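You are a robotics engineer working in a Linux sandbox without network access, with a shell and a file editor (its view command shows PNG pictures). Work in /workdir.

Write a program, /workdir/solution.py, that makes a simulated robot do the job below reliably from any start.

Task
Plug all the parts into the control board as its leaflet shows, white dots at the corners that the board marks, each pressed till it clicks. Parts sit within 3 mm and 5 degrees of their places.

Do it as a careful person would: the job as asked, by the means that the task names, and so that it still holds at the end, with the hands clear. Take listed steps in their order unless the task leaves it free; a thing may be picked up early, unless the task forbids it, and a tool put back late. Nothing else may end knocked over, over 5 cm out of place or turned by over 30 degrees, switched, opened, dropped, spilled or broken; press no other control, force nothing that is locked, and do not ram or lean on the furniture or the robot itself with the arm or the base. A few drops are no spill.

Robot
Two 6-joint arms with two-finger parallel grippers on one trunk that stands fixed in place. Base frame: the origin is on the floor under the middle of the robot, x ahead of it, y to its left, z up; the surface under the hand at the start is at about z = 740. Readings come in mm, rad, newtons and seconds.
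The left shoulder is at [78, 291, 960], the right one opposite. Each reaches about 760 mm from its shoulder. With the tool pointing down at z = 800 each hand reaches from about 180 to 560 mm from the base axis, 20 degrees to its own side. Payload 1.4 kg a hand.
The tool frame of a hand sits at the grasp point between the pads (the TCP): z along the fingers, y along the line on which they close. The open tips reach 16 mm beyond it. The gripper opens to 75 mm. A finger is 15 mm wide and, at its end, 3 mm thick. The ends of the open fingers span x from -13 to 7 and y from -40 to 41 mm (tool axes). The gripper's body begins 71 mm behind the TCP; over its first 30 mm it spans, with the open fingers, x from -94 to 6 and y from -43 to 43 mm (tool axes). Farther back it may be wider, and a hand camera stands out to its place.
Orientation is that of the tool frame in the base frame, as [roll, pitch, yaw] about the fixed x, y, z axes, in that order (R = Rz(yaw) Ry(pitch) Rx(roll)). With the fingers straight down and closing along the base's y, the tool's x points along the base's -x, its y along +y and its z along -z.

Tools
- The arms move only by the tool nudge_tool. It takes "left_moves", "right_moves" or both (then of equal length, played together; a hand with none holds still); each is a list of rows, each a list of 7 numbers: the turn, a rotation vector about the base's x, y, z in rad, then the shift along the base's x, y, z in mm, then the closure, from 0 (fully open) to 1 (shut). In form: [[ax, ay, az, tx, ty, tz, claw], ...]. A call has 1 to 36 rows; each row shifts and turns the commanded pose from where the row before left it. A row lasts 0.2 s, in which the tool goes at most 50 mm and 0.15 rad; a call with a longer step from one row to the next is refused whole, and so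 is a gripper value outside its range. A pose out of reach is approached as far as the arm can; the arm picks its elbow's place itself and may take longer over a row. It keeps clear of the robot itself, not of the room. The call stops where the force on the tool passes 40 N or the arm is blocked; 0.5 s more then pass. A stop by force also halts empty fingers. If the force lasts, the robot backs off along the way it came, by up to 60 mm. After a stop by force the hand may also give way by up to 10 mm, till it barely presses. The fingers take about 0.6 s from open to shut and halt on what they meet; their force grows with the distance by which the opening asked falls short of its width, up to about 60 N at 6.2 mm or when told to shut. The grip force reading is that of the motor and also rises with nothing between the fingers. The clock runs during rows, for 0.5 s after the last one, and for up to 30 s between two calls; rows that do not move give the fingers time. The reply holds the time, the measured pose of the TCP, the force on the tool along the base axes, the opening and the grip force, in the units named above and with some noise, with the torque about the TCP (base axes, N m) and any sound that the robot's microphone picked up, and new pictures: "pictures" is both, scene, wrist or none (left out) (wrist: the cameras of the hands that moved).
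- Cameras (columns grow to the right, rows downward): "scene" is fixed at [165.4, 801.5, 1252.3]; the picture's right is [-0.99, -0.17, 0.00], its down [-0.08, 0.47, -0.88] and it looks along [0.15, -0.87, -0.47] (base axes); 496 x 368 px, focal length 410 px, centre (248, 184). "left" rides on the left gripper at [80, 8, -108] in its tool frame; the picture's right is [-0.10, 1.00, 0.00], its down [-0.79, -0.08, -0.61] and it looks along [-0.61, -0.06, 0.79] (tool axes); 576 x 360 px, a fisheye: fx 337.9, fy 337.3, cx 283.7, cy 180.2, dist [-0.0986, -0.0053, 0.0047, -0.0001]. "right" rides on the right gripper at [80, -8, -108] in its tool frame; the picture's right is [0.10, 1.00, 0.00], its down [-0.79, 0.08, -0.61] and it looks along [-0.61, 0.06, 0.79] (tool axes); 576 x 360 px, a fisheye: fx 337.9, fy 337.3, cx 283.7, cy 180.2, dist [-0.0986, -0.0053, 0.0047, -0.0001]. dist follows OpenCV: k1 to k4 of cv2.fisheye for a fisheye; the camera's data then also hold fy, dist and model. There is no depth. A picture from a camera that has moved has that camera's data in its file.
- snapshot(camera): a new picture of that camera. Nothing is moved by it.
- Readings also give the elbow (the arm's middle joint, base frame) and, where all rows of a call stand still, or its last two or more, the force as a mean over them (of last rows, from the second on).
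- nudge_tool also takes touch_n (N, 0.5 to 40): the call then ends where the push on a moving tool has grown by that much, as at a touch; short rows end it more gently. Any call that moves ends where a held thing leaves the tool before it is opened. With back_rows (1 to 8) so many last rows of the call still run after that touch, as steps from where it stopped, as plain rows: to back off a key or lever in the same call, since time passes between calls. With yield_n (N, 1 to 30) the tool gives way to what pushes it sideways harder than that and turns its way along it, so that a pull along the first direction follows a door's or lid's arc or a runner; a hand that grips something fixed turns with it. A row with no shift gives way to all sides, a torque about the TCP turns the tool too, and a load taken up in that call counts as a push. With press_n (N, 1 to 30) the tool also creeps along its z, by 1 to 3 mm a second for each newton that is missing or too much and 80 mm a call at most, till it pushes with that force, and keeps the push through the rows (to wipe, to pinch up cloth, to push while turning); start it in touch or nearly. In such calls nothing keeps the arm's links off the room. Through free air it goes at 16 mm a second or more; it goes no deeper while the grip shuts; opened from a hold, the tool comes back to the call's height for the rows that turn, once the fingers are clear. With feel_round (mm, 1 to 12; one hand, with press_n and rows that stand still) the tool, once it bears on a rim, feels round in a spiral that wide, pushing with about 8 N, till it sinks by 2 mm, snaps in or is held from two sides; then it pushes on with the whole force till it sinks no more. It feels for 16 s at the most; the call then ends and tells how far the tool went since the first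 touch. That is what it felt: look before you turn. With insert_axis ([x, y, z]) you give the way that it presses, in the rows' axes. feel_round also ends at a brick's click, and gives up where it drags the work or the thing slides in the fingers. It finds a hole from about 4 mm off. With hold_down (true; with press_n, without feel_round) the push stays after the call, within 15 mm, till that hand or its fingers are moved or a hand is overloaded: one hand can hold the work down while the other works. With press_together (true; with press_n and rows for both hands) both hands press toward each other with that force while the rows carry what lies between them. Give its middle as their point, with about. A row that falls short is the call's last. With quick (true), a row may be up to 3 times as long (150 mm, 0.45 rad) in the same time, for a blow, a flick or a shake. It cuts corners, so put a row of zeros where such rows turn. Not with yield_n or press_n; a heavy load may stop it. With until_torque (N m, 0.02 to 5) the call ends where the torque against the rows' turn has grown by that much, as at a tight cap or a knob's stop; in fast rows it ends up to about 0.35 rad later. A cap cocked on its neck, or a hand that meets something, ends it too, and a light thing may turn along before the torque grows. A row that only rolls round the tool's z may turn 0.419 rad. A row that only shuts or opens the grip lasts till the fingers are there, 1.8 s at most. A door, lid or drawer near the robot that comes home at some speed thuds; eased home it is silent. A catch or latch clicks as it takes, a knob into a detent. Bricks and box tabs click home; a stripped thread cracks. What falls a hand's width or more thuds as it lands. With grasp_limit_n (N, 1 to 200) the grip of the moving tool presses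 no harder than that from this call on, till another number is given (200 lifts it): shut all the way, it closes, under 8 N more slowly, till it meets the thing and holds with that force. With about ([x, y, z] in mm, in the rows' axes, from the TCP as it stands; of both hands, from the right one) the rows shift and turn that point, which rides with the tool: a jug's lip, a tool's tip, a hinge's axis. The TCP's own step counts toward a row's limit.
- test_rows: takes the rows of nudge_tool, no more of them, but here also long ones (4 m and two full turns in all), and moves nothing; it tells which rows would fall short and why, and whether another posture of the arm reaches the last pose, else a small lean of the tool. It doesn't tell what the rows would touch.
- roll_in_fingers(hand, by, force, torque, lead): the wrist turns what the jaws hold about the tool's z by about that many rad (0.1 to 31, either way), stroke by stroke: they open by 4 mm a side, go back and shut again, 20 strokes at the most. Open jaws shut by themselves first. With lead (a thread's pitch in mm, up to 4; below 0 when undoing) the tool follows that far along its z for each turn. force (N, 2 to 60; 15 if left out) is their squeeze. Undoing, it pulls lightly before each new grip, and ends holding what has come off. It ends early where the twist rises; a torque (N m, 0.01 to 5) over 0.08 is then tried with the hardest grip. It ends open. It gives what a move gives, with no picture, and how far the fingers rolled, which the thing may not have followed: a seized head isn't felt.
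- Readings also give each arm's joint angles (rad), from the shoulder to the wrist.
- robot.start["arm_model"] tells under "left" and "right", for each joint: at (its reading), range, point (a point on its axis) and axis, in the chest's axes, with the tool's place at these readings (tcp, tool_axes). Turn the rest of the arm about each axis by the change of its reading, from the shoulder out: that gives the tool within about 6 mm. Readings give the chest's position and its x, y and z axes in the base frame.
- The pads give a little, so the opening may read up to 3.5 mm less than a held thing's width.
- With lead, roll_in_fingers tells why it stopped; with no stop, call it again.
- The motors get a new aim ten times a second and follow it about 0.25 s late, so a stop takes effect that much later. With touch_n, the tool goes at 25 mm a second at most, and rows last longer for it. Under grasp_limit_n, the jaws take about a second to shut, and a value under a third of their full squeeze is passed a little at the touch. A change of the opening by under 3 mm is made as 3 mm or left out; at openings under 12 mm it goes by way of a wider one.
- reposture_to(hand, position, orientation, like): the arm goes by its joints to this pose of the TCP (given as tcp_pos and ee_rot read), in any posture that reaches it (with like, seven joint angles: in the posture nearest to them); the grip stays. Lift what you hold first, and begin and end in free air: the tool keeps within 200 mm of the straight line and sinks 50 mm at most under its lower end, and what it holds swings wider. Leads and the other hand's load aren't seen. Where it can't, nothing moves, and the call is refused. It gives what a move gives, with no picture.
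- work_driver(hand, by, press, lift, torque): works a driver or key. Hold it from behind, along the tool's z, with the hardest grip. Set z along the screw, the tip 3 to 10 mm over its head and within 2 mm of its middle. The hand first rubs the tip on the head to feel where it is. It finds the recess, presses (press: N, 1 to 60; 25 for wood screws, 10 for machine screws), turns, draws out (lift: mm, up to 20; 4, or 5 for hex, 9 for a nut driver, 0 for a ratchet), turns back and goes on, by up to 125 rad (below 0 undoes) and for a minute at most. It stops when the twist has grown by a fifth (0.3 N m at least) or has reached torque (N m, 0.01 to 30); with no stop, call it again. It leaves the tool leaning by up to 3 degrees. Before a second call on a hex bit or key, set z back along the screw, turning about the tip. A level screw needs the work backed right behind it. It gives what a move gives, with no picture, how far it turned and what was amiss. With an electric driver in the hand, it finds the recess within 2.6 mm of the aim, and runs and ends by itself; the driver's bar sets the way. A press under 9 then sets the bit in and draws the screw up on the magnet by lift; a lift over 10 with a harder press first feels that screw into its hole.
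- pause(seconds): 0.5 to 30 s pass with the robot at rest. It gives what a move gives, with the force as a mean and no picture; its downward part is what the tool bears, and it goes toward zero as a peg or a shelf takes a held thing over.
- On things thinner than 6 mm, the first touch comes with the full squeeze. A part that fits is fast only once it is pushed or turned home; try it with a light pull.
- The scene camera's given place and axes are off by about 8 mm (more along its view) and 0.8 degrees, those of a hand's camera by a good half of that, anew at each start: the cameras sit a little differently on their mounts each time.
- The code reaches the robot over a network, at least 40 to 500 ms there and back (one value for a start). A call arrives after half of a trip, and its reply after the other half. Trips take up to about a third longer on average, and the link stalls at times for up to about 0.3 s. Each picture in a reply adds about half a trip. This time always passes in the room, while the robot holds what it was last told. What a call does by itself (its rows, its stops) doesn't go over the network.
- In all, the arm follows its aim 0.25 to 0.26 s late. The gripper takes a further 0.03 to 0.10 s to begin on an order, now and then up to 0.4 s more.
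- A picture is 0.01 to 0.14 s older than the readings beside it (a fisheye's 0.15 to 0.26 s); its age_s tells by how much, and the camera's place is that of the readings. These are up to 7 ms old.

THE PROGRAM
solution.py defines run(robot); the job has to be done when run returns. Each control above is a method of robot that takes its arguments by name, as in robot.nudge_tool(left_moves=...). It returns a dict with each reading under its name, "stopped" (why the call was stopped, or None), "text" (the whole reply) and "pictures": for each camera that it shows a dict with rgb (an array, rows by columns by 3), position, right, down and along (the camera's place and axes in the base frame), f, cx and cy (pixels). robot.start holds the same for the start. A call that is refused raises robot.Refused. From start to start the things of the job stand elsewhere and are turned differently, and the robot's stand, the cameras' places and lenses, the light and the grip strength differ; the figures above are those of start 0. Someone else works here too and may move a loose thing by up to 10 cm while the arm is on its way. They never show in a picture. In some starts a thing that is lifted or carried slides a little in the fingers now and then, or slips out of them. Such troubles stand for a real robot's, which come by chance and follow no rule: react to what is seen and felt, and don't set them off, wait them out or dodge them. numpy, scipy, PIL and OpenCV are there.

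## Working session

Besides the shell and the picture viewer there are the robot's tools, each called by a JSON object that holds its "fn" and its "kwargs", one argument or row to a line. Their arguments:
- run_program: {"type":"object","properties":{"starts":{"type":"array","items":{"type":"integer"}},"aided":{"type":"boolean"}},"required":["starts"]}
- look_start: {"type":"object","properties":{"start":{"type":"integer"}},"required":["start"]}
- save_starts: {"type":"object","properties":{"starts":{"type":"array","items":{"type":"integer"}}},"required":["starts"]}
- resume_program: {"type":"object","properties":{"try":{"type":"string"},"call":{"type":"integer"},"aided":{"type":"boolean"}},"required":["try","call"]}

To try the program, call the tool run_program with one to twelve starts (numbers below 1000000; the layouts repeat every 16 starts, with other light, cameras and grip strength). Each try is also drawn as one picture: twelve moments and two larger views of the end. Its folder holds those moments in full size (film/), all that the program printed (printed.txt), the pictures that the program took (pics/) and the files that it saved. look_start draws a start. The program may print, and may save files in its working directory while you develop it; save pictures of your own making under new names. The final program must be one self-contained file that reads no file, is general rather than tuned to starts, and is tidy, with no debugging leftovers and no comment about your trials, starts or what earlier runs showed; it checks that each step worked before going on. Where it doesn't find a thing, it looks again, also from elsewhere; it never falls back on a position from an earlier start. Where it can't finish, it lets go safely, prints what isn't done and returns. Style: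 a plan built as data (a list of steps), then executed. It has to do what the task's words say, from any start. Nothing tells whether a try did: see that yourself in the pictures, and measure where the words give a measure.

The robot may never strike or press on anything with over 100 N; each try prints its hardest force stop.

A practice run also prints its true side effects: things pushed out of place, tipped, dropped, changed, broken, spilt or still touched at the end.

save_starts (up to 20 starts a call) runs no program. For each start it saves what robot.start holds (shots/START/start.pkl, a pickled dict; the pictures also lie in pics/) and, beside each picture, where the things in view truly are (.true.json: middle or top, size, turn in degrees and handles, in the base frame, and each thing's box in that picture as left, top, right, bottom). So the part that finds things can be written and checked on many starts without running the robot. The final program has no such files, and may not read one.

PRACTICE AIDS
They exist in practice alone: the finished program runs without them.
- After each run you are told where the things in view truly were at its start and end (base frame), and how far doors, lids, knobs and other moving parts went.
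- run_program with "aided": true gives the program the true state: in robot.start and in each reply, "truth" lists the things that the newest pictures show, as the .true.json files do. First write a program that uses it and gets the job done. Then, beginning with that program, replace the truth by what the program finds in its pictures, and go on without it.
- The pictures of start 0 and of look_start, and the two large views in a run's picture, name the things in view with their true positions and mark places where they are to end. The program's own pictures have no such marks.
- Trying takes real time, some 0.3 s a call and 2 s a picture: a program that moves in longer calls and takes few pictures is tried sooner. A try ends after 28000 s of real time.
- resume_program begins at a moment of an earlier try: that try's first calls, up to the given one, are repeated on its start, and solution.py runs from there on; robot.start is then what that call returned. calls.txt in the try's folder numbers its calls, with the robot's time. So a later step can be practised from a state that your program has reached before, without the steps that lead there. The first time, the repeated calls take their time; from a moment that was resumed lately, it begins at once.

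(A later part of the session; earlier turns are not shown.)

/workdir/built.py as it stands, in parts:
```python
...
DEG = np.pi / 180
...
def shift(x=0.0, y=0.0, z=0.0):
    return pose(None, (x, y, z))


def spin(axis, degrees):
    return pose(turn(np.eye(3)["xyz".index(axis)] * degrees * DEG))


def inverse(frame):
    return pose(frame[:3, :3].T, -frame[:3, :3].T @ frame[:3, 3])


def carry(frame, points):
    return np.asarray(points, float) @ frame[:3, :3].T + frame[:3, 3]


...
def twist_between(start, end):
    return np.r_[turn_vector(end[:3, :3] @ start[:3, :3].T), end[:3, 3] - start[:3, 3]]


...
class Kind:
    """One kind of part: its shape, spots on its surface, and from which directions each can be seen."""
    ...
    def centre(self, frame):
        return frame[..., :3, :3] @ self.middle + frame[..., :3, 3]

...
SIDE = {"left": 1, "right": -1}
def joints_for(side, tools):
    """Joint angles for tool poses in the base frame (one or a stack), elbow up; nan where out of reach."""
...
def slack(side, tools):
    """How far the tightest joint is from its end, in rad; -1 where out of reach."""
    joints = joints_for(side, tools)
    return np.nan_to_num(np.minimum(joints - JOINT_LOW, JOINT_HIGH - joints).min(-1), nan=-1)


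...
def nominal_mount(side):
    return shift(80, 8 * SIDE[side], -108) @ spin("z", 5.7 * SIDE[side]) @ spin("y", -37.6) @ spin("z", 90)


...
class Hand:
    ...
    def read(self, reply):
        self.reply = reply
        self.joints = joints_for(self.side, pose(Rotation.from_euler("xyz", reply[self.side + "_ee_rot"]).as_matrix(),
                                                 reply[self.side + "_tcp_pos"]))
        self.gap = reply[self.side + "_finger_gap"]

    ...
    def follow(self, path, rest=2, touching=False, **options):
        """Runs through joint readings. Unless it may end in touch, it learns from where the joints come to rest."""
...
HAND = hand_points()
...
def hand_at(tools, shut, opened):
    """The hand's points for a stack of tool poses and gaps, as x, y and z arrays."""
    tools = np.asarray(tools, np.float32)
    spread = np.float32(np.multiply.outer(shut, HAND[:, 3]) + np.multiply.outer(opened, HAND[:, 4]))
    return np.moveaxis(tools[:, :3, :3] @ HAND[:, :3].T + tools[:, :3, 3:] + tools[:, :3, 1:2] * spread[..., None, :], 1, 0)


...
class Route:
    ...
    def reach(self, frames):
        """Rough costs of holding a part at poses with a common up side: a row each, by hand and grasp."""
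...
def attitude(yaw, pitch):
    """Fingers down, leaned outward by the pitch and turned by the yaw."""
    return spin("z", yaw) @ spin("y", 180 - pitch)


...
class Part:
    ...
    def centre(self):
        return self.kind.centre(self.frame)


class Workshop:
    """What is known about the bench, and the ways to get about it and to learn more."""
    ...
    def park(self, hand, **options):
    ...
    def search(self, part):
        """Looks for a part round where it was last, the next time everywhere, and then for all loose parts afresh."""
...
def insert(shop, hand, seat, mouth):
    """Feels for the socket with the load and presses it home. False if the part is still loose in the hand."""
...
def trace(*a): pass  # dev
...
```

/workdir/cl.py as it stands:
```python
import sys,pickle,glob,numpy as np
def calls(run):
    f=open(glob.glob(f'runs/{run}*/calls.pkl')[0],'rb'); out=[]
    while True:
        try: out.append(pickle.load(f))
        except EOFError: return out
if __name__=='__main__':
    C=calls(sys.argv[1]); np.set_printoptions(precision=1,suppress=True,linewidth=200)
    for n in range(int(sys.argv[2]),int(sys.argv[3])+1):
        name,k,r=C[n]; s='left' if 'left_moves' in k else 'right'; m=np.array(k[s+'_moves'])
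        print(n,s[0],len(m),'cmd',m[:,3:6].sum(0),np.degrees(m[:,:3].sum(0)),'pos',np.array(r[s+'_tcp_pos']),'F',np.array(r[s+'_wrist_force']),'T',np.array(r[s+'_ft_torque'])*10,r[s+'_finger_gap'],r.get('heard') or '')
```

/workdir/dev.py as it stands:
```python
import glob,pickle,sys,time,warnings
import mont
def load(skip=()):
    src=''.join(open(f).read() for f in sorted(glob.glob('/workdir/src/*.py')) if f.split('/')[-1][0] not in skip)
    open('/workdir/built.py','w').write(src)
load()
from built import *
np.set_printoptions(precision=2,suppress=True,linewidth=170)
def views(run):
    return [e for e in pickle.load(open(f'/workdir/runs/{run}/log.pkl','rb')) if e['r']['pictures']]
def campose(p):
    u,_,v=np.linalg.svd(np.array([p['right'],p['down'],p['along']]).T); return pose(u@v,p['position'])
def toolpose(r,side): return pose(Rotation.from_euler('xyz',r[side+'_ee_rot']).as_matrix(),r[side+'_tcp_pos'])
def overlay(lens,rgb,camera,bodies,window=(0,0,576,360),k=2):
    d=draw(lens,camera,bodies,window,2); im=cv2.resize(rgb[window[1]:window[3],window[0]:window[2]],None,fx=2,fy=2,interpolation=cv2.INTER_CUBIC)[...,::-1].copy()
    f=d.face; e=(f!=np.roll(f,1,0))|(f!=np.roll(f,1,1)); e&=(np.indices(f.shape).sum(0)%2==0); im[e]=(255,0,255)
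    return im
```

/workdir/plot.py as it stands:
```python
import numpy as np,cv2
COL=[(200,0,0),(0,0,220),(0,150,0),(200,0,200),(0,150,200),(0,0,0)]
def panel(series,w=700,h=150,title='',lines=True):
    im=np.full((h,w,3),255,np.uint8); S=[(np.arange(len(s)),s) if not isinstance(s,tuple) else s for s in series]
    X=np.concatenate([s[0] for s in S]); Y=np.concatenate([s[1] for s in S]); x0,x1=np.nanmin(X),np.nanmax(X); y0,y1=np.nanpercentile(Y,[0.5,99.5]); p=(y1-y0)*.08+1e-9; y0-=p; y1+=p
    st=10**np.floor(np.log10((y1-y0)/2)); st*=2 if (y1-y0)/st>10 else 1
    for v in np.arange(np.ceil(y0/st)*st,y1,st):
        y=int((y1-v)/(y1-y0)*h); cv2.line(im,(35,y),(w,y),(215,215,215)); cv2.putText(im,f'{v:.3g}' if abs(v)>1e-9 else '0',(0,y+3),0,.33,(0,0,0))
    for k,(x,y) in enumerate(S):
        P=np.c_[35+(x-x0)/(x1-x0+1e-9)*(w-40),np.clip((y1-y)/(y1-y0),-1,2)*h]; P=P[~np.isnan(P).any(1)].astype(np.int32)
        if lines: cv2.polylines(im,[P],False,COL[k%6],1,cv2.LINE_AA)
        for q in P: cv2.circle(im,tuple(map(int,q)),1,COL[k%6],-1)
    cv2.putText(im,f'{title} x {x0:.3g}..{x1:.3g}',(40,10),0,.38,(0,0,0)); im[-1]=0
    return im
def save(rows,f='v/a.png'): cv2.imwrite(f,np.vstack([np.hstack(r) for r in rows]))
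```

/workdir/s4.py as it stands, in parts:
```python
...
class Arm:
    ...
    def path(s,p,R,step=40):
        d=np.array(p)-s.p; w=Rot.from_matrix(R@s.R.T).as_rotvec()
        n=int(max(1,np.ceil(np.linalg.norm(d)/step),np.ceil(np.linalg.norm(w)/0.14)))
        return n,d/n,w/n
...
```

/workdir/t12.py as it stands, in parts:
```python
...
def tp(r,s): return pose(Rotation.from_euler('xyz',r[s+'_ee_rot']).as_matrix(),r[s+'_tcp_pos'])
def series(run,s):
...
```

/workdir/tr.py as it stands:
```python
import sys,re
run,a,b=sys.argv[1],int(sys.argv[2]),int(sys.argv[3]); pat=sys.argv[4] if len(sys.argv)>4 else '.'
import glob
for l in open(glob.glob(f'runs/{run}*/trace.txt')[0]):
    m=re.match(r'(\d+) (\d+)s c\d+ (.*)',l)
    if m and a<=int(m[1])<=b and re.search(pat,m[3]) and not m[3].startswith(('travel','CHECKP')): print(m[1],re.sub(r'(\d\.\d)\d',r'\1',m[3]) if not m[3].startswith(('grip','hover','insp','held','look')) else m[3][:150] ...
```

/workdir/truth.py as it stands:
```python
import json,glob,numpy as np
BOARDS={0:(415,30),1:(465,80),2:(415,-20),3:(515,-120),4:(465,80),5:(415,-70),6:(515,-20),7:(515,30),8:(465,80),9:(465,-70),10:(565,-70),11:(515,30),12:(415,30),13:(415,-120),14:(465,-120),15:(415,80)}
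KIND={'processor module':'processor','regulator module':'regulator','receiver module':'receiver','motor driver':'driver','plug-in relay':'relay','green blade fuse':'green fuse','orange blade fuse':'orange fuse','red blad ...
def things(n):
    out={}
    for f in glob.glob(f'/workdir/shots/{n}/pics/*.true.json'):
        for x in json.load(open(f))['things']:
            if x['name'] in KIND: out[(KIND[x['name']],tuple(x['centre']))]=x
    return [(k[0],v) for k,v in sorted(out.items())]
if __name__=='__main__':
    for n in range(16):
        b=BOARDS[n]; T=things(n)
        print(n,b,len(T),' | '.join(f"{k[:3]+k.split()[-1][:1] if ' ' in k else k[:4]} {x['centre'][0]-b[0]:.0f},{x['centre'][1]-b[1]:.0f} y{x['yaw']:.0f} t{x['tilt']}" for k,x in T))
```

```bash
cd /workdir; python3 tr.py 020_start18 527 562 'PLAN|grip|press|lean|after|pulled|above|look|TROU|put' | cut -c1-100 | head -42; python3 tr.py 020_start21 636 660 'PLAN|grip|press|lean|after|pulled|above|look|TROU|put' | cut -c1-100 | head -30; tail -12 runs/020_start21/trace.txt | grep -v '\^\|~' | cut -c1-130|tail -7
```

```text
528 above [0 0] [0.4 -0.2 -0.0 -0.3 -0.9 11.8]
530 leaned [0.4 0.1 -0.0 -0.7 -0.6 4.4]
531 pressed 14 3.1 False [1.1 -0.5 5.1]
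532 pressed 21 3.0 False [0.7 0.7 6.1]
533 after [4.1 -4.6 0.0 18.5 -2.0 7.6]
534 pulled [-4.5 -16.8 1.3 74.1 -50.1 69.3]
535 look left 0.69 [2.04 0.51] [-0.17 1.01 -2.00]
535 grip 0 [0.92 0.93 0.93] [449.57 429.03 429.15 449.57] 0.00 [3.60 -1.20 2.24] [4.78 -1.12 2.17]
539 above [0 0] [-9.3 -11.9 3.5 52.4 -40.8 48.5]
541 leaned [-10.3 -9.2 0.8 42.3 -47.3 47.2]
541 after [-10.3 -9.2 0.8 42.3 -47.3 47.2]
542 pulled [-21.7 -21.8 3.3 96.8 -95.8 125.1]
543 look left 0.69 [1.40 0.30] [-0.20 1.26 -2.30]
543 grip 0 [0.92 0.94 0.94] [474.15 442.83 441.57 474.15] 0.00 [1.14 -1.51 2.39] [3.38 -1.82 3.02]
547 above [1.3 0] [-11.4 -8.9 0.3 43.5 -53.3 44.3]
549 leaned [-6.6 -7.1 1.2 35.7 -33.0 21.0]
549 after [-6.6 -7.1 1.2 35.7 -33.0 21.0]
550 pulled [-16.5 -18.3 3.5 86.5 -79.2 80.0]
551 look left 0.68 [0.74 0.08] [-0.21 2.23 -3.72]
551 grip 0 [0.92 0.93 0.93] [463.50 439.11 442.36 463.50] 0.00 [3.65 -1.34 2.35] [4.24 -1.21 2.17]
551 TROUBLE the part did not click home
553 look left 0.84 [1.31 0.39] [-0.79 3.43 -4.41]
553 grip 0 [0.91 0.90 0.90] [148.03 146.16 146.44 148.03] 0.00 [-5.58 1.31 -2.71] [-5.58 1.53 -3.07]
554 put [-12.7 -2.0 8.9 42.5 -37.5 30.9]
557 look left 0.65 [0.55 0.23] [-0.99 6.18 -4.02]
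558 look left 0.69 [0.30 0.38] [-1.83 9.24 -4.28]
559 look left 0.71 [1.42 0.40] [-3.16 12.30 -5.05]
560 look left 0.75 [0.46 0.19] [-4.17 13.88 -5.22]
561 look left 0.79 [1.26 0.09] [-4.36 13.88 -5.10]
561 PLAN green fuse left False 7.6 y -4.9 -5.0 0 [14.3 0.0 17.7] [-95.1 200.9 4.4]
562 look left 0.84 [0.31 0.17] [-4.46 13.78 -5.40]
640 above [-1.8 1.8] [5.7 -6.9 2.5 26.1 35.5 0.5]
642 leaned [5.6 -6.6 3.4 37.6 55.8 -0.1]
643 pressed 14 -4.2 False [-8.5 -4.2 21.1]
644 STOPPED stopped in row 2 (right hand): the force on the tool passed its limit at 40 N (the readi
644 pressed 21 -1.0 False [-0.1 0.9 5.7]
645 pressed 27 -0.6 False [0.1 -2.5 1.5]
646 pressed 32 -1.6 False [-1.1 -1.7 2.5]
647 pressed 32 -1.6 False [-1.3 -1.9 2.3]
648 after [1.6 -10.4 5.9 56.0 78.1 0.4]
649 pulled [1.7 -10.5 6.6 52.8 86.5 19.7]
649 TROUBLE the part did not click home
651 look right 0.65 [1.29 0.82] [-0.04 1.76 1.89]
651 grip 1 [0.74 0.83 0.72] [263.17 251.69 253.02 263.17] 0.00 [-9.46 0.77 -1.95] [22.20 0.10 0.73]
652 put [0.4 -0.1 0.3 5.4 4.0 13.8]
655 look right 0.75 [1.26 0.17] [-0.38 2.22 2.95]
655 PLAN orange fuse right True 4.9 y -35.0 55.0 0 [14.3 0.0 25.0] [-141.5 -224.3 4.4]
656 look right 0.63 [1.69 0.96] [-0.53 3.80 3.97]
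659 look right 0.69 [0.87 0.76] [-0.45 5.15 6.12]
  File "scipy/spatial/transform/_rotation.pyx", line 1159, in scipy.spatial.transform._rotation.Rotation.from_matrix
    u, s, vh = gufunc(a, signature=signature)
    raise LinAlgError("SVD did not converge")
numpy.linalg.LinAlgError: SVD did not converge
```

```bash
cd /workdir; python3 - <<'E'
from t12 import *
np.set_printoptions(precision=0,suppress=True,linewidth=200)
for run,s,a,b in(('020_start18','left',530,535),('020_start21','right',590,600)):
    C=calls(run)
    for d in series(run,s):
        if a<=d['n']<=b: print(d['n'],len(d['C'])-1,'q',d['q'],'lead',d['C'][-1]-d['q'],d['stop'],[l[:150] for l in C[d['n']][2].get('text','').split('\n') if 0])
E
awk '/^#(531|532|533|534) /{p=1} /^#535 /{p=0} p' runs/020_start18/replies.txt | grep -vE "^(left|right|time|chest|$)" | cut -c1-260;  python3 tr.py 020_start21 530 640 'PLAN|after' | cut -c1-90 | tail -9
```

```text
530 4 q [-52.  21. 142. -25.  38. -39.] lead [ 0. -1.  2.  2.  0.  1.] False []
531 4 q [-52.  21. 142. -25.  38. -39.] lead [ 0.  1.  3.  9. -3.  1.] False []
532 4 q [-52.  21. 142. -25.  38. -39.] lead [ 0.  2.  5. 14. -6.  0.] False []
533 6 q [-53.  25. 140. -30.  43. -34.] lead [ 0. -5.  2.  4. -3. -4.] False []
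534 4 q [-52.  26. 133. -42.  46. -29.] lead [-0. -8.  6. 17. -0. -4.] False []
535 11 q [-52.  21. 137. -36.  43. -36.] lead [-0. -5.  6. 13. -3. -2.] False []
590 4 q [ 58.  27. 127. -15. -43.  42.] lead [-1. -1.  2.  8.  5.  1.] False []
591 4 q [ 58.  27. 129. -18. -44.  40.] lead [-0. -1.  2.  9.  3.  1.] False []
592 4 q [ 58.  27. 129. -18. -44.  40.] lead [-0. -2.  2.  9.  4.  2.] False []
593 6 q [ 58.  29. 129. -19. -44.  41.] lead [-0. -0.  2.  9.  4.  1.] False []
594 4 q [ 58.  29. 129. -17. -44.  41.] lead [-0. -0.  3.  9.  5.  1.] False []
595 5 q [ 58.  25. 127. -19. -45.  41.] lead [-0. -4.  2. 10.  3.  1.] False []
596 8 q [ 58.  25. 128. -16. -45.  40.] lead [-0. -1.  3.  8.  4.  2.] False []
597 10 q [ 58.  27. 129. -19. -45.  40.] lead [-0. -0.  3.  9.  4.  1.] False []
598 4 q [ 58.  26. 129. -18. -45.  40.] lead [-0. -1.  2. 10.  4.  2.] False []
599 4 q [ 58.  26. 129. -17. -44.  41.] lead [-1. -1.  2.  9.  5.  1.] False []
600 4 q [ 58.  26. 129. -18. -44.  41.] lead [-1. -2.  2.  9.  4.  1.] False []
#531 nudge_tool {'left_moves': 4}
stops so far: 4
#532 nudge_tool {'left_moves': 4}
stops so far: 4
#533 nudge_tool {'left_moves': 6}
stops so far: 4
#534 nudge_tool {'left_moves': 4}
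stops so far: 4
560 after [1.4 -1.0 0.1 3.1 6.0 7.5]
568 after [1.6 -1.1 0.1 4.4 7.4 7.6]
576 after [1.0 -0.9 0.0 2.7 4.9 7.5]
586 after [-0.3 -1.8 0.0 4.5 0.2 8.8]
594 after [2.5 -1.6 0.0 6.5 12.5 8.2]
602 after [1.6 -0.8 -0.3 3.2 4.1 8.4]
610 after [1.4 -0.1 0.0 4.6 6.7 8.4]
618 after [3.1 -1.2 0.2 3.4 9.8 8.4]
631 after [17.8 -19.3 -0.0 86.0 92.2 55.8]
```

```bash
cd /workdir; cat runs/020_start*/replies.txt runs/019_start*/replies.txt | grep -vE "^(#|(left|right)_[a-z_ ]+:|time_s|chest|stops so|$)" | sed -E 's/[0-9.-]+/N/g' | cut -c1-200 | sort | uniq -c | sort -rn | head -12;  awk '/^#(532) /{p=1} /^#533 /{p=0} p' runs/020_start18/replies.txt | grep -vE "^(right|chest|$)" | cut -c1-100|head -12; python3 - <<'E'
from t12 import *
np.set_printoptions(precision=0,suppress=True,linewidth=200)
for run,s,a,b in(('020_start21','right',544,553),):
    for d in series(run,s):
        if a<=d['n']<=b: print(d['n'],len(d['C'])-1,'q',d['q'],'lead',d['C'][-1]-d['q'],d['stop'])
E
```

```text
   2331 left joints allow a turn about the tool's z of: [N, N]
   2114 right joints allow a turn about the tool's z of: [N, N]
    102 heard: snap
     76 stopped in row N (left hand): the arm was blocked; the commanded pose is now the measured one
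     39 stopped in row N (right hand): the arm was blocked; the commanded pose is now the measured one
     19 left hand out of reach, approached as far as the arm can: row N (row N: the arm would meet the robot's body; short by N mm and N rad)
     12 right hand out of reach, approached as far as the arm can: row N (row N: the arm would meet the robot's body; short by N mm and N rad)
      3 stopped in row N (right hand): the arm was blocked (hand on something outside); the commanded pose is now the measured one
      3 right hand out of reach, approached as far as the arm can: row N (row N: the arm can't take that pose from this posture; short by N mm and N rad)
      2 left hand out of reach, approached as far as the arm can: row N (row N: joint N at its end (N is at the shoulder); short by N mm and N rad)
      1 stopped in row N (right hand): the force on the tool passed its limit at N N (the readings are from after the stop); the commanded pose is now the measured one
      1 stopped in row N (left hand): the force on the tool passed its limit at N N (the readings are from after the stop); the commanded pose is now the measured one
#532 nudge_tool {'left_moves': 4}
time_s: 1885.9
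left_tcp_pos: [348.6, 57.2, 800.9]
left_ee_rot: [-3.03, 0.941, -3.061]
left_wrist_force: [0.7, 0.7, 6.1]
left_ft_torque: [0.01, -0.1, 0.01]
left_finger_gap: 28.1
left_grip_force: 57.4
left_joint angles: [0.913, 0.374, 0.0, 2.475, -0.443, 2.229, 0.674]
left_elbow: [131.0, 207.9, 1206.0]
left hand out of reach, approached as far as the arm can: row 1 (row 1: the arm would meet the robot
left joints allow a turn about the tool's z of: [1.745, -1.396]
544 7 q [ -7.   8. 151.  20.  -7.  97.] lead [ -9.   3.   2.  -5.   5. -12.] False
545 4 q [ -7.   8. 151.  20.  -7.  97.] lead [ -9.   3.   2.  -5.   5. -12.] False
546 6 q [ -4.  -0. 147.  31.  -9. 101.] lead [ -8.  -1.   2.  -2.   4. -11.] False
547 8 q [ -9.   0. 147.  30.  -6.  89.] lead [ -8.   2.   1.  -2.   5. -11.] False
548 20 q [ -7.  43. 104.  63.   6.   7.] lead [-2.  4. -1.  2. -2. -5.] False
549 8 q [ -7.  48. 104.  59.   6.   7.] lead [-2.  5. -2.  2. -2. -5.] False
550 4 q [ -7.  48. 104.  59.   6.   6.] lead [-2.  4. -1.  2. -2. -5.] False
551 4 q [ -7.  49. 104.  60.   6.   6.] lead [-2.  5. -2.  3. -3. -5.] False
552 4 q [ -7.  49. 104.  60.   6.   6.] lead [-2.  5. -2.  3. -3. -5.] False
553 6 q [ -7.  43. 103.  64.   6.   6.] lead [-2.  2. -1.  2. -2. -4.] False
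```

```bash
cd /workdir
python3 - <<'E'
from t12 import *
import re,glob
np.set_printoptions(precision=0,suppress=True,linewidth=200)
for f in sorted(glob.glob('runs/0[12][90]_start*/replies.txt')):
    run=f.split('/')[1]; C=None; last=-9
    for blk in open(f).read().split('#')[1:]:
        m=re.search(r'(left|right) hand out of reach.*?: row (\d+) \(row \d+: (.*?); short by (.*)',blk)
        if m:
            n=int(blk.split()[0])
            if n-last>12:
                C=C or calls(run); s=m[1]; r=C[n][2]; T=tp(r,s); q=joints_for(s,T); cam=(T@nominal_mount(s))[:3,3]
                print(run[4:],n,s[0],f'row {m[2]}/{len(C[n][1][s+"_moves"])}',m[3][-14:],m[4][:22],'tcp',T[:3,3],'cam',cam,'q',q/DEG)
            last=n
E
```

```text
start1 675 l row 2/4 e robot's body 7.0 mm and 0.017 rad) tcp [407. 133. 789.] cam [273. 143. 794.] q [-34.  23. 143. -33.  25. -23.]
start17 537 l row 4/6 e robot's body 8.0 mm and 0.035 rad) tcp [406. 134. 790.] cam [272. 146. 794.] q [-33.  23. 144. -35.  24. -22.]
start17 582 l row 4/6 e robot's body 18.0 mm and 0.07 rad) tcp [407. 171. 791.] cam [273. 182. 792.] q [-27.  21. 149. -41.  20. -17.]
start18 131 l row 10/13 e robot's body 11.0 mm and 0.017 rad) tcp [ 322. -180.  804.] cam [ 188. -170.  813.] q [-71.  55.  72.  29.  45. -61.]
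start18 144 l row 2/10 e robot's body 4.0 mm and 0.0 rad) tcp [ 327. -187.  819.] cam [ 193. -178.  825.] q [-71.  54.  71.  28.  45. -61.]
start18 531 l row 1/4 e robot's body 7.0 mm and 0.035 rad) tcp [349.  57. 801.] cam [214.  66. 799.] q [-52.  21. 142. -25.  38. -39.]
start18 568 l row 1/20  the shoulder) 22.0 mm and 0.07 rad) tcp [368. 114. 852.] cam [333.  12. 932.] q [ -33.   19.  111.   48.   18. -117.]
start21 380 r row 1/4 e robot's body 4.0 mm and 0.017 rad) tcp [345. -50. 798.] cam [211. -62. 785.] q [ 56.  25. 143. -33. -43.  36.]
start21 585 r row 2/4 e robot's body 22.0 mm and 0.07 rad) tcp [348. -10. 800.] cam [214. -22. 796.] q [ 58.  28. 130. -16. -44.  41.]
start21 628 r row 1/4 e robot's body 4.0 mm and 0.017 rad) tcp [354.  -9. 795.] cam [221. -22. 794.] q [ 56.  28. 130. -19. -40.  40.]
start21 666 r row 2/4 e robot's body 18.0 mm and 0.07 rad) tcp [351. -10. 794.] cam [217. -21. 795.] q [ 58.  29. 127. -12. -42.  41.]
start21 744 r row 3/32 m this posture 12.0 mm and 0.052 rad) tcp [ 556.  214. 1053.] cam [482. 265. 952.] q [ 57.  nan  nan  nan -54.   8.]
start24 241 l row 6/8 e robot's body 19.0 mm and 0.07 rad) tcp [452. 130. 792.] cam [317. 141. 794.] q [-29.  28. 136. -34.  19. -21.]
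start24 492 l row 2/4 e robot's body 25.0 mm and 0.087 rad) tcp [402. 164. 798.] cam [267. 172. 796.] q [-29.  20. 151. -41.  22. -20.]
```

```bash
cd /workdir; cp solution.py full_solution.py; cat > solution.py <<'E'
import sys; sys.path.insert(0,"/workdir")
from harness import *
def run(robot):
    W=Workshop(robot,['knob']); rng=np.random.default_rng(1); out=[]
    for h in W.hands: W.park(h)
    for h in W.hands:
        s=h.side; j=joints_for(s,shift(480,200*SIDE[s],900)@attitude(0,10)); h.follow(np.linspace(h.joints,j,5)[1:]); T0=h.servo.command
        while len(out)<(450 if s=='left' else 700):
            A=attitude(rng.uniform(-130,130) if rng.random()<.5 else rng.uniform(-50,50),rng.uniform(-45,62))@spin('y',0); y=rng.uniform(-250,450)*SIDE[s]; z=rng.uniform(690,880)
            Ts=np.array([shift(x,y,z)@A for x in 470-9*np.arange(35)]); ok=slack(s,Ts)>.01
            if not ok[0] or ok.sum()<8: continue
            rows=[[*map(float,twist_between(a,b)),0.] for a,b in zip([T0,*Ts],Ts)]
            try: r=robot.test_rows(**{s+'_moves':rows})
            except robot.Refused as e: print(e); continue
            out.append((s,Ts,r['text']))
            if len(out)<4: print(r['text'][-500:])
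        W.park(h)
    pickle.dump(out,open('tests.pkl','wb'))
E
```

```text
(no output)
```

{"fn": "run_program", "kwargs": {
  "starts": [18]
}}

```text
start 18: the program crashed; ended at 4 s after 1 calls; force stops 0; side effects: none; picture: runs/021_start18/film.png
truly, at the start (base frame, mm): processor module middle [597.0, 254.0, 749.0], turned -103.0 degrees; regulator module middle [360.0, 219.0, 757.0], turned -177.0 degrees; receiver module middle [290.0, 100.0, 758.0], turned -33.0 degrees; motor driver middle [540.0, 258.0, 756.0], turned 52.0 degrees; motor driver middle [554.0, 126.0, 756.0], turned -60.0 degrees; plug-in relay middle [226.0, 272.0, 752.0], turned 173.0 degrees; plug-in relay middle [530.0, 24.0, 756.0], turned 55.0 degrees; green blade fuse middle [526.0, -77.0, 752.0], turned -122.0 degrees; orange blade fuse middle [239.0, -173.0, 752.0], turned -79.0 degrees; red blade fuse middle [239.0, -87.0, 752.0], turned -176.0 degrees; two-way terminal block middle [341.0, -237.0, 755.0], turned 124.0 degrees; two-way terminal block middle [496.0, -266.0, 755.0], turned 154.0 degrees; three-way terminal block middle [395.0, -250.0, 755.0], turned 46.0 degrees; four-way terminal block middle [440.0, -219.0, 755.0], turned 2.0 degrees; speed knob middle [261.0, 8.0, 756.0], turned 149.0 degrees; control board middle [415.0, -20.0, 768.0], turned -90.0 degrees
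truly, at the end (base frame, mm): processor module middle [597.0, 254.0, 749.0], turned -103.0 degrees; regulator module middle [360.0, 219.0, 757.0], turned -177.0 degrees; receiver module middle [290.0, 100.0, 758.0], turned -33.0 degrees; motor driver middle [540.0, 258.0, 756.0], turned 52.0 degrees; motor driver middle [554.0, 126.0, 756.0], turned -60.0 degrees; plug-in relay middle [226.0, 272.0, 752.0], turned 173.0 degrees; plug-in relay middle [530.0, 24.0, 756.0], turned 55.0 degrees; green blade fuse middle [526.0, -77.0, 752.0], turned -122.0 degrees; orange blade fuse middle [239.0, -173.0, 752.0], turned -79.0 degrees; red blade fuse middle [239.0, -87.0, 752.0], turned -176.0 degrees; two-way terminal block middle [341.0, -237.0, 755.0], turned 124.0 degrees; two-way terminal block middle [496.0, -266.0, 755.0], turned 154.0 degrees; three-way terminal block middle [395.0, -250.0, 755.0], turned 46.0 degrees; four-way terminal block middle [440.0, -219.0, 755.0], turned 2.0 degrees; speed knob middle [261.0, 8.0, 756.0], turned 149.0 degrees; dusting brush middle [290.0, 465.0, 783.0], turned -90.0 degrees
Traceback (most recent call last):
  File "solution.py", line 5, in run
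    for h in W.hands: W.park(h)
                      ~~~~~~^^^
  File "/workdir/built.py", line 1630, in park
    hand.follow(np.linspace(hand.joints, joints, 4)[1:], **options)
    ~~~~~~~~~~~^^^^^^^^^^^^^^^^^^^^^^^^^^^^^^^^^^^^^^^^^^^^^^^^^^^^
  File "/workdir/built.py", line 1208, in follow
    trace("miss", self.side[0], touching, rest, (self.joints - path[-1]) / DEG, (path[-1] - first) / DEG)  # dev
    ~~~~~^^^^^^^^^^^^^^^^^^^^^^^^^^^^^^^^^^^^^^^^^^^^^^^^^^^^^^^^^^^^^^^^^^^^^^^^^^^^^^^^^^^^^^^^^^^^^^^^
  File "/workdir/harness.py", line 22, in trace
    def trace(*a): R.f.write(f'{R.n} {R.t:.0f}s c{time.process_time():.0f} '+' '.join(map(fmt,a))+'\n'); R.f.flush()
                   ^^^
AttributeError: 'NoneType' object has no attribute 'f'
```

```bash
cd /workdir; sed -i "s/W=Workshop(robot,\['knob'\])/W=Workshop(begin(robot),['knob'])/" solution.py
```

```text
(no output)
```

{"fn": "run_program", "kwargs": {
  "starts": [18]
}}

```text
start 18: the program ran to its end; ended at 199 s after 706 calls; force stops 0; side effects: none; picture: runs/022_start18/film.png
truly, at the start (base frame, mm): processor module middle [597.0, 254.0, 749.0], turned -103.0 degrees; regulator module middle [360.0, 219.0, 757.0], turned -177.0 degrees; receiver module middle [290.0, 100.0, 758.0], turned -33.0 degrees; motor driver middle [540.0, 258.0, 756.0], turned 52.0 degrees; motor driver middle [554.0, 126.0, 756.0], turned -60.0 degrees; plug-in relay middle [226.0, 272.0, 752.0], turned 173.0 degrees; plug-in relay middle [530.0, 24.0, 756.0], turned 55.0 degrees; green blade fuse middle [526.0, -77.0, 752.0], turned -122.0 degrees; orange blade fuse middle [239.0, -173.0, 752.0], turned -79.0 degrees; red blade fuse middle [239.0, -87.0, 752.0], turned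 -176.0 degrees; two-way terminal block middle [341.0, -237.0, 755.0], turned 124.0 degrees; two-way terminal block middle [496.0, -266.0, 755.0], turned 154.0 degrees; three-way terminal block middle [395.0, -250.0, 755.0], turned 46.0 degrees; four-way terminal block middle [440.0, -219.0, 755.0], turned 2.0 degrees; speed knob middle [261.0, 8.0, 756.0], turned 149.0 degrees; control board middle [415.0, -20.0, 768.0], turned -90.0 degrees
truly, at the end (base frame, mm): processor module middle [597.0, 254.0, 749.0], turned -103.0 degrees; regulator module middle [360.0, 219.0, 757.0], turned -177.0 degrees; receiver module middle [290.0, 100.0, 758.0], turned -33.0 degrees; motor driver middle [540.0, 258.0, 756.0], turned 52.0 degrees; motor driver middle [554.0, 126.0, 756.0], turned -60.0 degrees; plug-in relay middle [226.0, 272.0, 752.0], turned 173.0 degrees; plug-in relay middle [530.0, 24.0, 756.0], turned 55.0 degrees; green blade fuse middle [526.0, -77.0, 752.0], turned -122.0 degrees; orange blade fuse middle [239.0, -173.0, 752.0], turned -79.0 degrees; red blade fuse middle [239.0, -87.0, 752.0], turned -176.0 degrees; two-way terminal block middle [341.0, -237.0, 755.0], turned 124.0 degrees; two-way terminal block middle [496.0, -266.0, 755.0], turned 154.0 degrees; three-way terminal block middle [395.0, -250.0, 755.0], turned 46.0 degrees; four-way terminal block middle [440.0, -219.0, 755.0], turned 2.0 degrees; speed knob middle [261.0, 8.0, 756.0], turned 149.0 degrees; dusting brush middle [290.0, 465.0, 783.0], turned -90.0 degrees
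left hand would fall short: row 28, 29, 30, 31, 32, 33, 34, 35 (row 28: joint 6 at its end (1 is at the shoulder); short by 10.0 mm and 0.0 rad; no clear posture reaches the last pose from here; it does with the tool turned by [-0.332, 0.401, 0.0] rad about the base axes)
left hand would fall short: row 34, 35 (row 34: the arm would meet the robot's body; short by 11.0 mm and 0.0 rad; no clear posture reaches the last pose from here; it does with the tool turned by [-0.192, 0.175, 0.035] rad about the base axes)
left hand would fall short: row 34, 35 (row 34: the arm would meet the robot's body; short by 11.0 mm and 0.0 rad; no clear posture reaches the last pose from here; it does with the tool turned by [-0.244, 0.105, -0.035] rad about the base axes)
```

```bash
cd /workdir; cat > t18.py <<'E'
from built import *
import pickle,re,collections,plot
np.set_printoptions(precision=0,suppress=True,linewidth=200)
D=pickle.load(open('runs/022_start18/tests.pkl','rb')); why=collections.Counter(); B=[]; FREE=[]
for s,Ts,t in D:
    m=re.search(r'\(row (\d+): (.*?); short by ([\d.]+)',t)
    why[m and m[2][:30]]+=1; k=int(m[1])-1 if m else 35
    if k>0: FREE.append((s,Ts[k-1]))
    if m and 'body' in m[2] and k>0: B.append((s,shift(float(m[3]))@Ts[k]))
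if __name__=='__main__':
    print(why,len(B))
    T=np.array([b[1] for b in B]); cam=np.array([(b[1]@nominal_mount(b[0]))[:3,3] for b in B]); sg=np.array([SIDE[b[0]] for b in B])
    P=np.stack(hand_at(T,0,75),-1); low=P[...,2]<870; fx=np.where(low,P[...,0],999); i=fx.argmin(1); F=P[np.arange(len(T)),i]
    isc=(HAND[i,0]>15)&(HAND[i,2]>-130)
    plot.save([[plot.panel([(F[k,0],F[k,2]) for k in(isc,~isc)],500,330,'x vs z',False),plot.panel([(F[k,1]*sg[k],F[k,0]) for k in(isc,~isc)],500,330,'y vs x',False)]])
E
python3 t18.py
```

```text
Counter({"the arm would meet the robot's": 640, 'joint 6 at its end (1 is at th': 28, 'joint 3 at its end (1 is at th': 15, None: 9, 'joint 4 at its end (1 is at th': 6, 'joint 3, 4 at its end (1 is at': 2}) 640
```

View /workdir/v/a.png

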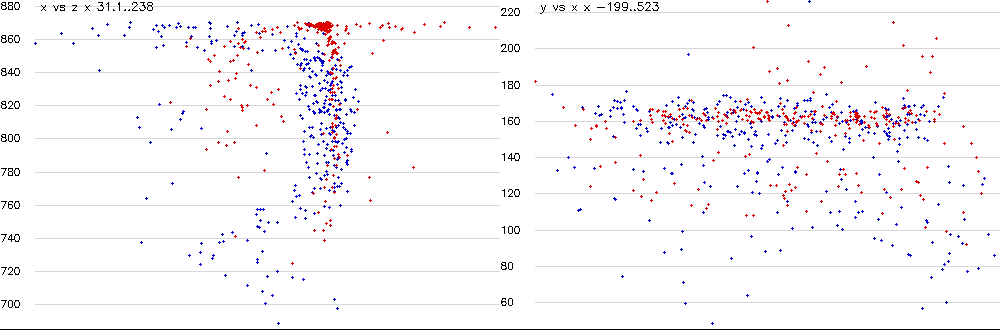

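```bash
cd /workdir
grep -n "BOARDS" truth.py | head -2 | cut -c1-250; cat > t19.py <<'E'
from show import *
from truth import BOARDS
import sys,collections
np.set_printoptions(precision=1,suppress=True,linewidth=200)
KI={k:Kind(k) for k in PART_SOLIDS}
def rows(runs,tag):
  for f in sorted(glob.glob(f'runs/{runs}*/keep/*_{tag}.pkl')):
    d=pickle.load(open(f,'rb')); st=int(f.split('start')[1].split('/')[0]); b=np.r_[BOARDS[st%16][:2],748]
    for k,fr,g,s in d['parts']:
        if g is not None and d['truth']:
            F=d['tool']@g; c=KI[k].centre(F); T=[t for t in d['truth'] if 'centre' in t and max(t['size'])<50]
            if not T: continue
            t=min(T,key=lambda t:np.linalg.norm(t['centre']-b-c)); e=c-(t['centre']-b)
            if np.linalg.norm(e)<15: yield st,d,k,F,t,e,b
if __name__=='__main__':
  for tag in('held','grip','leaned'):
    E=collections.defaultdict(list)
    for st,d,k,F,t,e,b in rows(sys.argv[1],tag):
        if abs(d['board'][0,1])<.02: E[st].append(np.r_[e,d['cam'][:3,:3].T@e])
    for st,e in E.items(): e=np.array(e); print(tag,st,len(e),'med',np.median(e,0),'p90',np.percentile(abs(e),90,axis=0))
E
python3 t19.py 020
```

```text
2:BOARDS={0:(415,30),1:(465,80),2:(415,-20),3:(515,-120),4:(465,80),5:(415,-70),6:(515,-20),7:(515,30),8:(465,80),9:(465,-70),10:(565,-70),11:(515,30),12:(415,30),13:(415,-120),14:(465,-120),15:(415,80)}
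12:        b=BOARDS[n]; T=things(n)Traceback (most recent call last):
  File "/workdir/t19.py", line 19, in <module>
    if abs(d['board'][0,1])<.02: E[st].append(np.r_[e,d['cam'][:3,:3].T@e])
                                                      ~^^^^^^^
KeyError: 'cam'
```

```bash
cd /workdir; sed -i "s/d\['cam'\]\[:3,:3\]/(d['tool']@d['mount'])[:3,:3]/" t19.py; python3 t19.py 020
```

```text
Traceback (most recent call last):
  File "/workdir/t19.py", line 18, in <module>
    for st,d,k,F,t,e,b in rows(sys.argv[1],tag):
                          ~~~~^^^^^^^^^^^^^^^^^
  File "/workdir/t19.py", line 11, in rows
    F=d['tool']@g; c=KI[k].centre(F); T=[t for t in d['truth'] if 'centre' in t and max(t['size'])<50]
                                                                                        ~^^^^^^^^
KeyError: 'size'
```

```bash
cd /workdir; sed -i "s/if 'centre' in t and max/if 'centre' in t and 'size' in t and max/" t19.py; python3 t19.py 020
```

```text
held 17 32 med [ 0.   0.4  0.   0.2 -0.1  0.1] p90 [1.  1.5 0.6 1.3 1.  1. ]
held 18 32 med [-0.2  0.9 -0.3  0.1 -0.2  0.1] p90 [1.1 1.4 0.6 1.  1.1 1.4]
held 21 28 med [-0.4  0.6  0.   0.2 -0.2  0.2] p90 [1.  1.3 0.6 1.  1.1 1. ]
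held 23 31 med [-0.1  0.4 -0.  -0.1  0.1 -0. ] p90 [1.2 1.3 0.5 1.3 0.6 1. ]
held 24 32 med [-0.3  0.4 -0.2 -0.  -0.3  0. ] p90 [1.  1.3 0.5 0.9 1.  1.1]
grip 17 49 med [0.4 0.2 0.1 0.1 0.2 0.6] p90 [1.2 0.8 2.3 0.7 0.8 3. ]
grip 18 38 med [ 0.2  0.6  0.2 -0.1  0.3  0.2] p90 [0.9 1.7 1.8 0.8 1.3 2.5]
grip 21 61 med [ 0.3  0.3  0.2 -0.   0.1  0.4] p90 [2.2 1.3 1.6 1.  1.1 3.8]
grip 23 36 med [ 0.3  0.   0.1 -0.   0.2  0.4] p90 [1.4 1.2 2.1 0.8 0.7 3.7]
grip 24 40 med [-0.   0.5 -0.   0.2  0.2  0.3] p90 [1.2 1.2 2.3 1.  1.2 2.4]
leaned 17 32 med [ 0.2  0.6 -0.7  0.6 -0.2  0.3] p90 [2.  2.3 2.1 1.6 1.  3.3]
leaned 18 18 med [-0.1  0.7 -0.9  0.4 -0.4  0.9] p90 [1.2 3.1 1.6 1.2 1.8 2.8]
leaned 21 47 med [ 0.4  0.8 -0.1  0.5  0.3  0.8] p90 [3.4 2.1 1.4 1.9 1.1 3.7]
leaned 23 20 med [-0.5  0.3 -1.  -0.1 -0.3  0.2] p90 [1.8 1.2 1.5 1.4 1.3 1.7]
leaned 24 22 med [-0.1  0.2 -1.   0.3 -0.4  0.7] p90 [1.6 1.6 1.7 1.2 1.5 2.1]
```

```bash
cd /workdir; cat > t20.py <<'E'
from t19 import *
import re
TR={}
A=[]
for st,d,k,F,t,e,b in rows(sys.argv[1],'grip'):
    if st not in TR: TR[st]={int(l.split()[0]):l for l in open(glob.glob(f'runs/{sys.argv[1]}*start{st}/trace.txt')[0]) if ' grip ' in l and 'TROU' not in l}
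    if abs(d['board'][0,1])>.02 or d['n'] not in TR[st]: continue
    w=TR[st][d['n']].replace('[',' ').replace(']',' ').split(); best=int(w[4]); ed=np.array(w[5:8],float); fl=np.array(w[8:11],float)
    R=(d['tool']@d['mount'])[:3,:3]; E=[R.T@(KI[k].centre(f)-(t['centre']-b)) for f in d['extra'][:3]]; N=np.linalg.norm(E,axis=1)
    A.append(np.r_[N,best])
    if best or N[0]>2.6: print(st,d['n'],k[:7],best,'firm',E[0],'|loose|',N[1:],'de',(ed[1:]-ed[0])*100,'df',fl[1:]-fl[0],int(ed[0]*100))
A=np.array(A); print(len(A),np.percentile(A[:,:3],[50,90],axis=0))
E
python3 t20.py 020 | cut -c1-130 | tail -45
```

```text
17 374 orange  0 firm [0.1 0.1 3.5] |loose| [3.1 3.9] de [-1.  6.] df [ 1.9 28.3] 73
17 382 orange  0 firm [-0.2  0.3  3.9] |loose| [4.2 1.6] de [-1.  7.] df [ 0.  33.1] 74
17 392 orange  0 firm [0.4 0.2 4.1] |loose| [3.8 5.8] de [-1.  4.] df [ 2.2 28.7] 78
17 437 green t 1 firm [ 0.1 -0.6  1.1] |loose| [1.4 2.4] de [15. -4.] df [-16.   28.4] 67
17 460 green t 1 firm [ 0.2  0.4 -0.6] |loose| [1.9 7.6] de [12. 10.] df [-15.2  35.3] 48
18 152 driver 0 firm [-0.3  1.4 -2.2] |loose| [2.4 4.2] de [0. 1.] df [-0.5 -1.1] 59
18 191 regulat 0 firm [-0.5  0.1  3. ] |loose| [2.1 1.6] de [-3. -4.] df [-1.  -0.3] 76
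18 199 regulat 0 firm [-0.3  0.2  3. ] |loose| [2.1 1.8] de [-4. -5.] df [0.8 0.9] 77
18 216 receive 0 firm [-0.9  0.7  2.6] |loose| [4.2 5. ] de [1. 1.] df [-3.4 -3.5] 76
18 312 relay 0 firm [-0.2 -0.7 -4.1] |loose| [2.6 2.8] de [-8. -8.] df [0.9 1. ] 91
18 435 green t 1 firm [0.5 0.  0.3] |loose| [1.3 4.8] de [19. 19.] df [-19.  -23.2] 50
18 473 red fus 0 firm [ 0.9 -0.2  2.6] |loose| [4.  5.4] de [-4. -3.] df [ -8.6 -16. ] 88
21 59 driver 2 firm [-0.5  0.5 -2.5] |loose| [2.  3.7] de [ 5. 11.] df [ -4.7 -10.4] 41
21 91 driver 2 firm [-0.3  1.4 -3.5] |loose| [2.3 2.9] de [19. 22.] df [-15.8 -17. ] 28
21 175 relay 2 firm [-0.3 -0.1 -1.5] |loose| [0.3 1.4] de [10. 10.] df [-7.7 -6.2] 77
21 222 grey te 1 firm [-0.2 -0.9  0.2] |loose| [1.5 5.5] de [ 10. -17.] df [-37.4  49.4] 59
21 292 green t 0 firm [-0.9  0.7 -3.4] |loose| [2.1 1.8] de [3. 3.] df [-6.8 -7. ] 73
21 407 red fus 1 firm [0.7 0.1 0.5] |loose| [4.  4.6] de [9. 8.] df [-63.4 -54.2] 83
21 415 red fus 0 firm [ 0.8 -0.8  4.7] |loose| [5.1 4.9] de [ 0. -1.] df [ 3.2 11.3] 91
21 423 red fus 0 firm [ 1.1 -0.6  4.4] |loose| [6.3 6.6] de [ 1. -1.] df [-14.6  -9.5] 88
21 431 red fus 0 firm [ 0.6 -0.1  4.7] |loose| [5.5 5.6] de [0. 0.] df [-5.6 -5.3] 91
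21 439 red fus 0 firm [ 0.8 -0.5  4.1] |loose| [6. 6.] de [ 0. -1.] df [-13.5 -15.4] 88
21 447 red fus 0 firm [ 1.  -0.6  4.7] |loose| [6.9 5. ] de [ 1. -4.] df [-17.1 -10.7] 88
21 455 red fus 0 firm [0.8 0.1 4.2] |loose| [5.4 5.7] de [2. 2.] df [-10.9 -10.9] 86
21 464 red fus 0 firm [0.8 0.7 3.8] |loose| [1.8 2. ] de [7. 7.] df [-16.3 -16.3] 79
21 651 orange  1 firm [-0.   0.   1.6] |loose| [0.8 2.1] de [ 9. -2.] df [-11.5 -10.2] 74
21 671 orange  0 firm [-1.4 -1.5 -2.2] |loose| [2.1 2.3] de [5. 7.] df [-45.3 -46.5] 80
21 679 orange  0 firm [-0.7 -1.1 -2.6] |loose| [1.4 2.9] de [6. 7.] df [-40.  -42.7] 82
23 96 driver 2 firm [ -0.1  -2.2 -12.8] |loose| [11.1  8.1] de [17. 45.] df [-46.1 -84.9] 22
23 124 regulat 0 firm [-0.   0.   5.1] |loose| [1.2 1.1] de [4. 4.] df [-22.9 -22.7] 78
23 281 orange  1 firm [-0.4  1.4 -2.1] |loose| [1.7 1. ] de [20. 17.] df [-47.4 -58.7] 54
23 319 green t 0 firm [-0.5 -0.3 -4.8] |loose| [3.6 5.7] de [2. 1.] df [-23.2 -22.7] 66
23 332 green t 1 firm [ 0.2 -0.4  0.4] |loose| [3.7 1.5] de [8. 9.] df [-15.2  13.4] 76
23 344 green t 0 firm [0.4 0.5 4.3] |loose| [4.7 3.8] de [-2. -4.] df [-9.8  2.7] 83
23 357 green t 0 firm [-0.1  0.2  3.2] |loose| [3.3 2.6] de [ 1. -3.] df [ 1.3 29.1] 77
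23 370 green t 1 firm [-0.1  1.5 -1.4] |loose| [1.4 1.4] de [13.  7.] df [-12.9  -9.7] 50
24 30 process 2 firm [ 0.2 -0.9  6.2] |loose| [1.1 2. ] de [13. 13.] df [-50.9 -52.7] 68
24 58 driver 1 firm [-0.5 -1.1 -4.2] |loose| [0.6 1.9] de [31. 28.] df [-36.9 -33.6] 33
24 251 grey te 1 firm [0.8 1.  2.1] |loose| [3.9 4.2] de [21. 21.] df [-27.6 -31. ] 59
24 380 green t 2 firm [ 0.2 -0.4  1. ] |loose| [ 2.  12.1] de [14. 24.] df [-12.9  -9.3] 34
24 392 green t 2 firm [ -0.7 -11.9   4.2] |loose| [13.9  4.9] de [ 3. 22.] df [-12.9 -61.3] 52
24 394 green t 0 firm [ 0.6 -2.3  3.5] |loose| [5.9 2.4] de [ 3. 22.] df [-8.2  1.9] 42
24 448 orange  0 firm [-0.3 -1.6  2.3] |loose| [5.4 4.9] de [1. 1.] df [-8.6 -9.1] 86
224 [[1.2 2.1 2.9]
 [3.4 4.1 6.5]]
```

```bash
cd /workdir
cat > t21.py <<'E'
from t19 import *
R=sorted(list(rows(sys.argv[1],'held'))+list(rows(sys.argv[1],'grip')),key=lambda r:(r[0],r[1]['n'])); n=0
for a,b in zip(R,R[1:]):
    if a[1]['tag']=='held' and b[1]['tag']=='grip' and a[2]==b[2] and b[1]['n']-a[1]['n']<5 and abs(b[1]['board'][0,1])<.02:
        n+=1; P=[carry(inverse(r[1]['tool']),r[4]['centre']-r[6]) for r in(a,b)]; s=P[1]-P[0]
        f=twist_between(inverse(a[1]['tool'])@a[3]@shift(*KI[a[2]].middle),inverse(b[1]['tool'])@b[1]['extra'][0]@shift(*KI[a[2]].middle))
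        lat=f[3:]@(.8,0,.6)
        if np.hypot(s[0],s[2])>2.3 or abs(lat)>1.: print(a[0],b[1]['n'],a[2][:7],'true',s[::2],'lat',round(s@(.8,0,.6),1),'firm lat',round(lat,1),'rot',round(f[1]/DEG,1),'g0',-a[1]['tool'][2,:3:2],'g1',-b[1]['tool'][2,:3:2],'tilt',a[4]['tilt'],b[4]['tilt'])
print(n)
E
python3 t21.py 020
```

```text
17 48 driver true [-4.7  4. ] lat -1.3 firm lat -0.1 rot 0.1 g0 [0.8 0.6] g1 [-0.6  0.8] tilt 91 2
17 350 orange  true [-1.4  3.1] lat 0.8 firm lat 0.0 rot -0.5 g0 [0.8 0.6] g1 [-0.6  0.8] tilt 90 0
17 503 red fus true [ 0.2 -2.4] lat -1.2 firm lat 0.3 rot -0.2 g0 [-0.6  0.8] g1 [0.8 0.6] tilt 90 1
18 45 process true [0.6 2.4] lat 1.9 firm lat -0.3 rot 0.5 g0 [0.8 0.6] g1 [-0.6  0.8] tilt 86 4
18 152 driver true [0.8 2.2] lat 2.0 firm lat -0.1 rot 0.1 g0 [0.8 0.6] g1 [-0.6  0.8] tilt 87 3
18 312 relay true [-4.1  3.7] lat -1.0 firm lat -0.2 rot 0.4 g0 [-0.1  1. ] g1 [-0.5  0.8] tilt 89 91
18 473 red fus true [-0.2 -2.3] lat -1.6 firm lat 0.2 rot -0.1 g0 [-0.5  0.9] g1 [0.9 0.5] tilt 90 0
21 91 driver true [-0.8  3.6] lat 1.6 firm lat -0.2 rot 0.2 g0 [0.8 0.7] g1 [-0.6  0.8] tilt 99 9
21 211 grey te true [-0.5  2.8] lat 1.2 firm lat -0.0 rot -0.0 g0 [0.8 0.6] g1 [-0.6  0.8] tilt 90 2
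21 256 orange  true [0.2 2.6] lat 1.7 firm lat -0.0 rot -0.0 g0 [0.8 0.6] g1 [-0.6  0.8] tilt 90 1
21 292 green t true [-0.7  3.3] lat 1.4 firm lat 0.0 rot -0.0 g0 [0.8 0.6] g1 [-0.6  0.8] tilt 90 2
23 319 green t true [-2.5  3.8] lat 0.3 firm lat 0.1 rot -0.3 g0 [0.8 0.6] g1 [-0.6  0.8] tilt 89 1
23 370 green t true [-0.3  2.8] lat 1.4 firm lat 0.2 rot -0.3 g0 [0.2 1. ] g1 [0.2 1. ] tilt 90 92
24 321 green t true [-1.   2.5] lat 0.7 firm lat 0.4 rot -0.6 g0 [-0.1  1. ] g1 [-0.1  1. ] tilt 90 92
24 431 red fus true [ 2.4 -1.1] lat 1.3 firm lat 0.2 rot -0.1 g0 [-0.5  0.9] g1 [0.9 0.5] tilt 90 1
155
```

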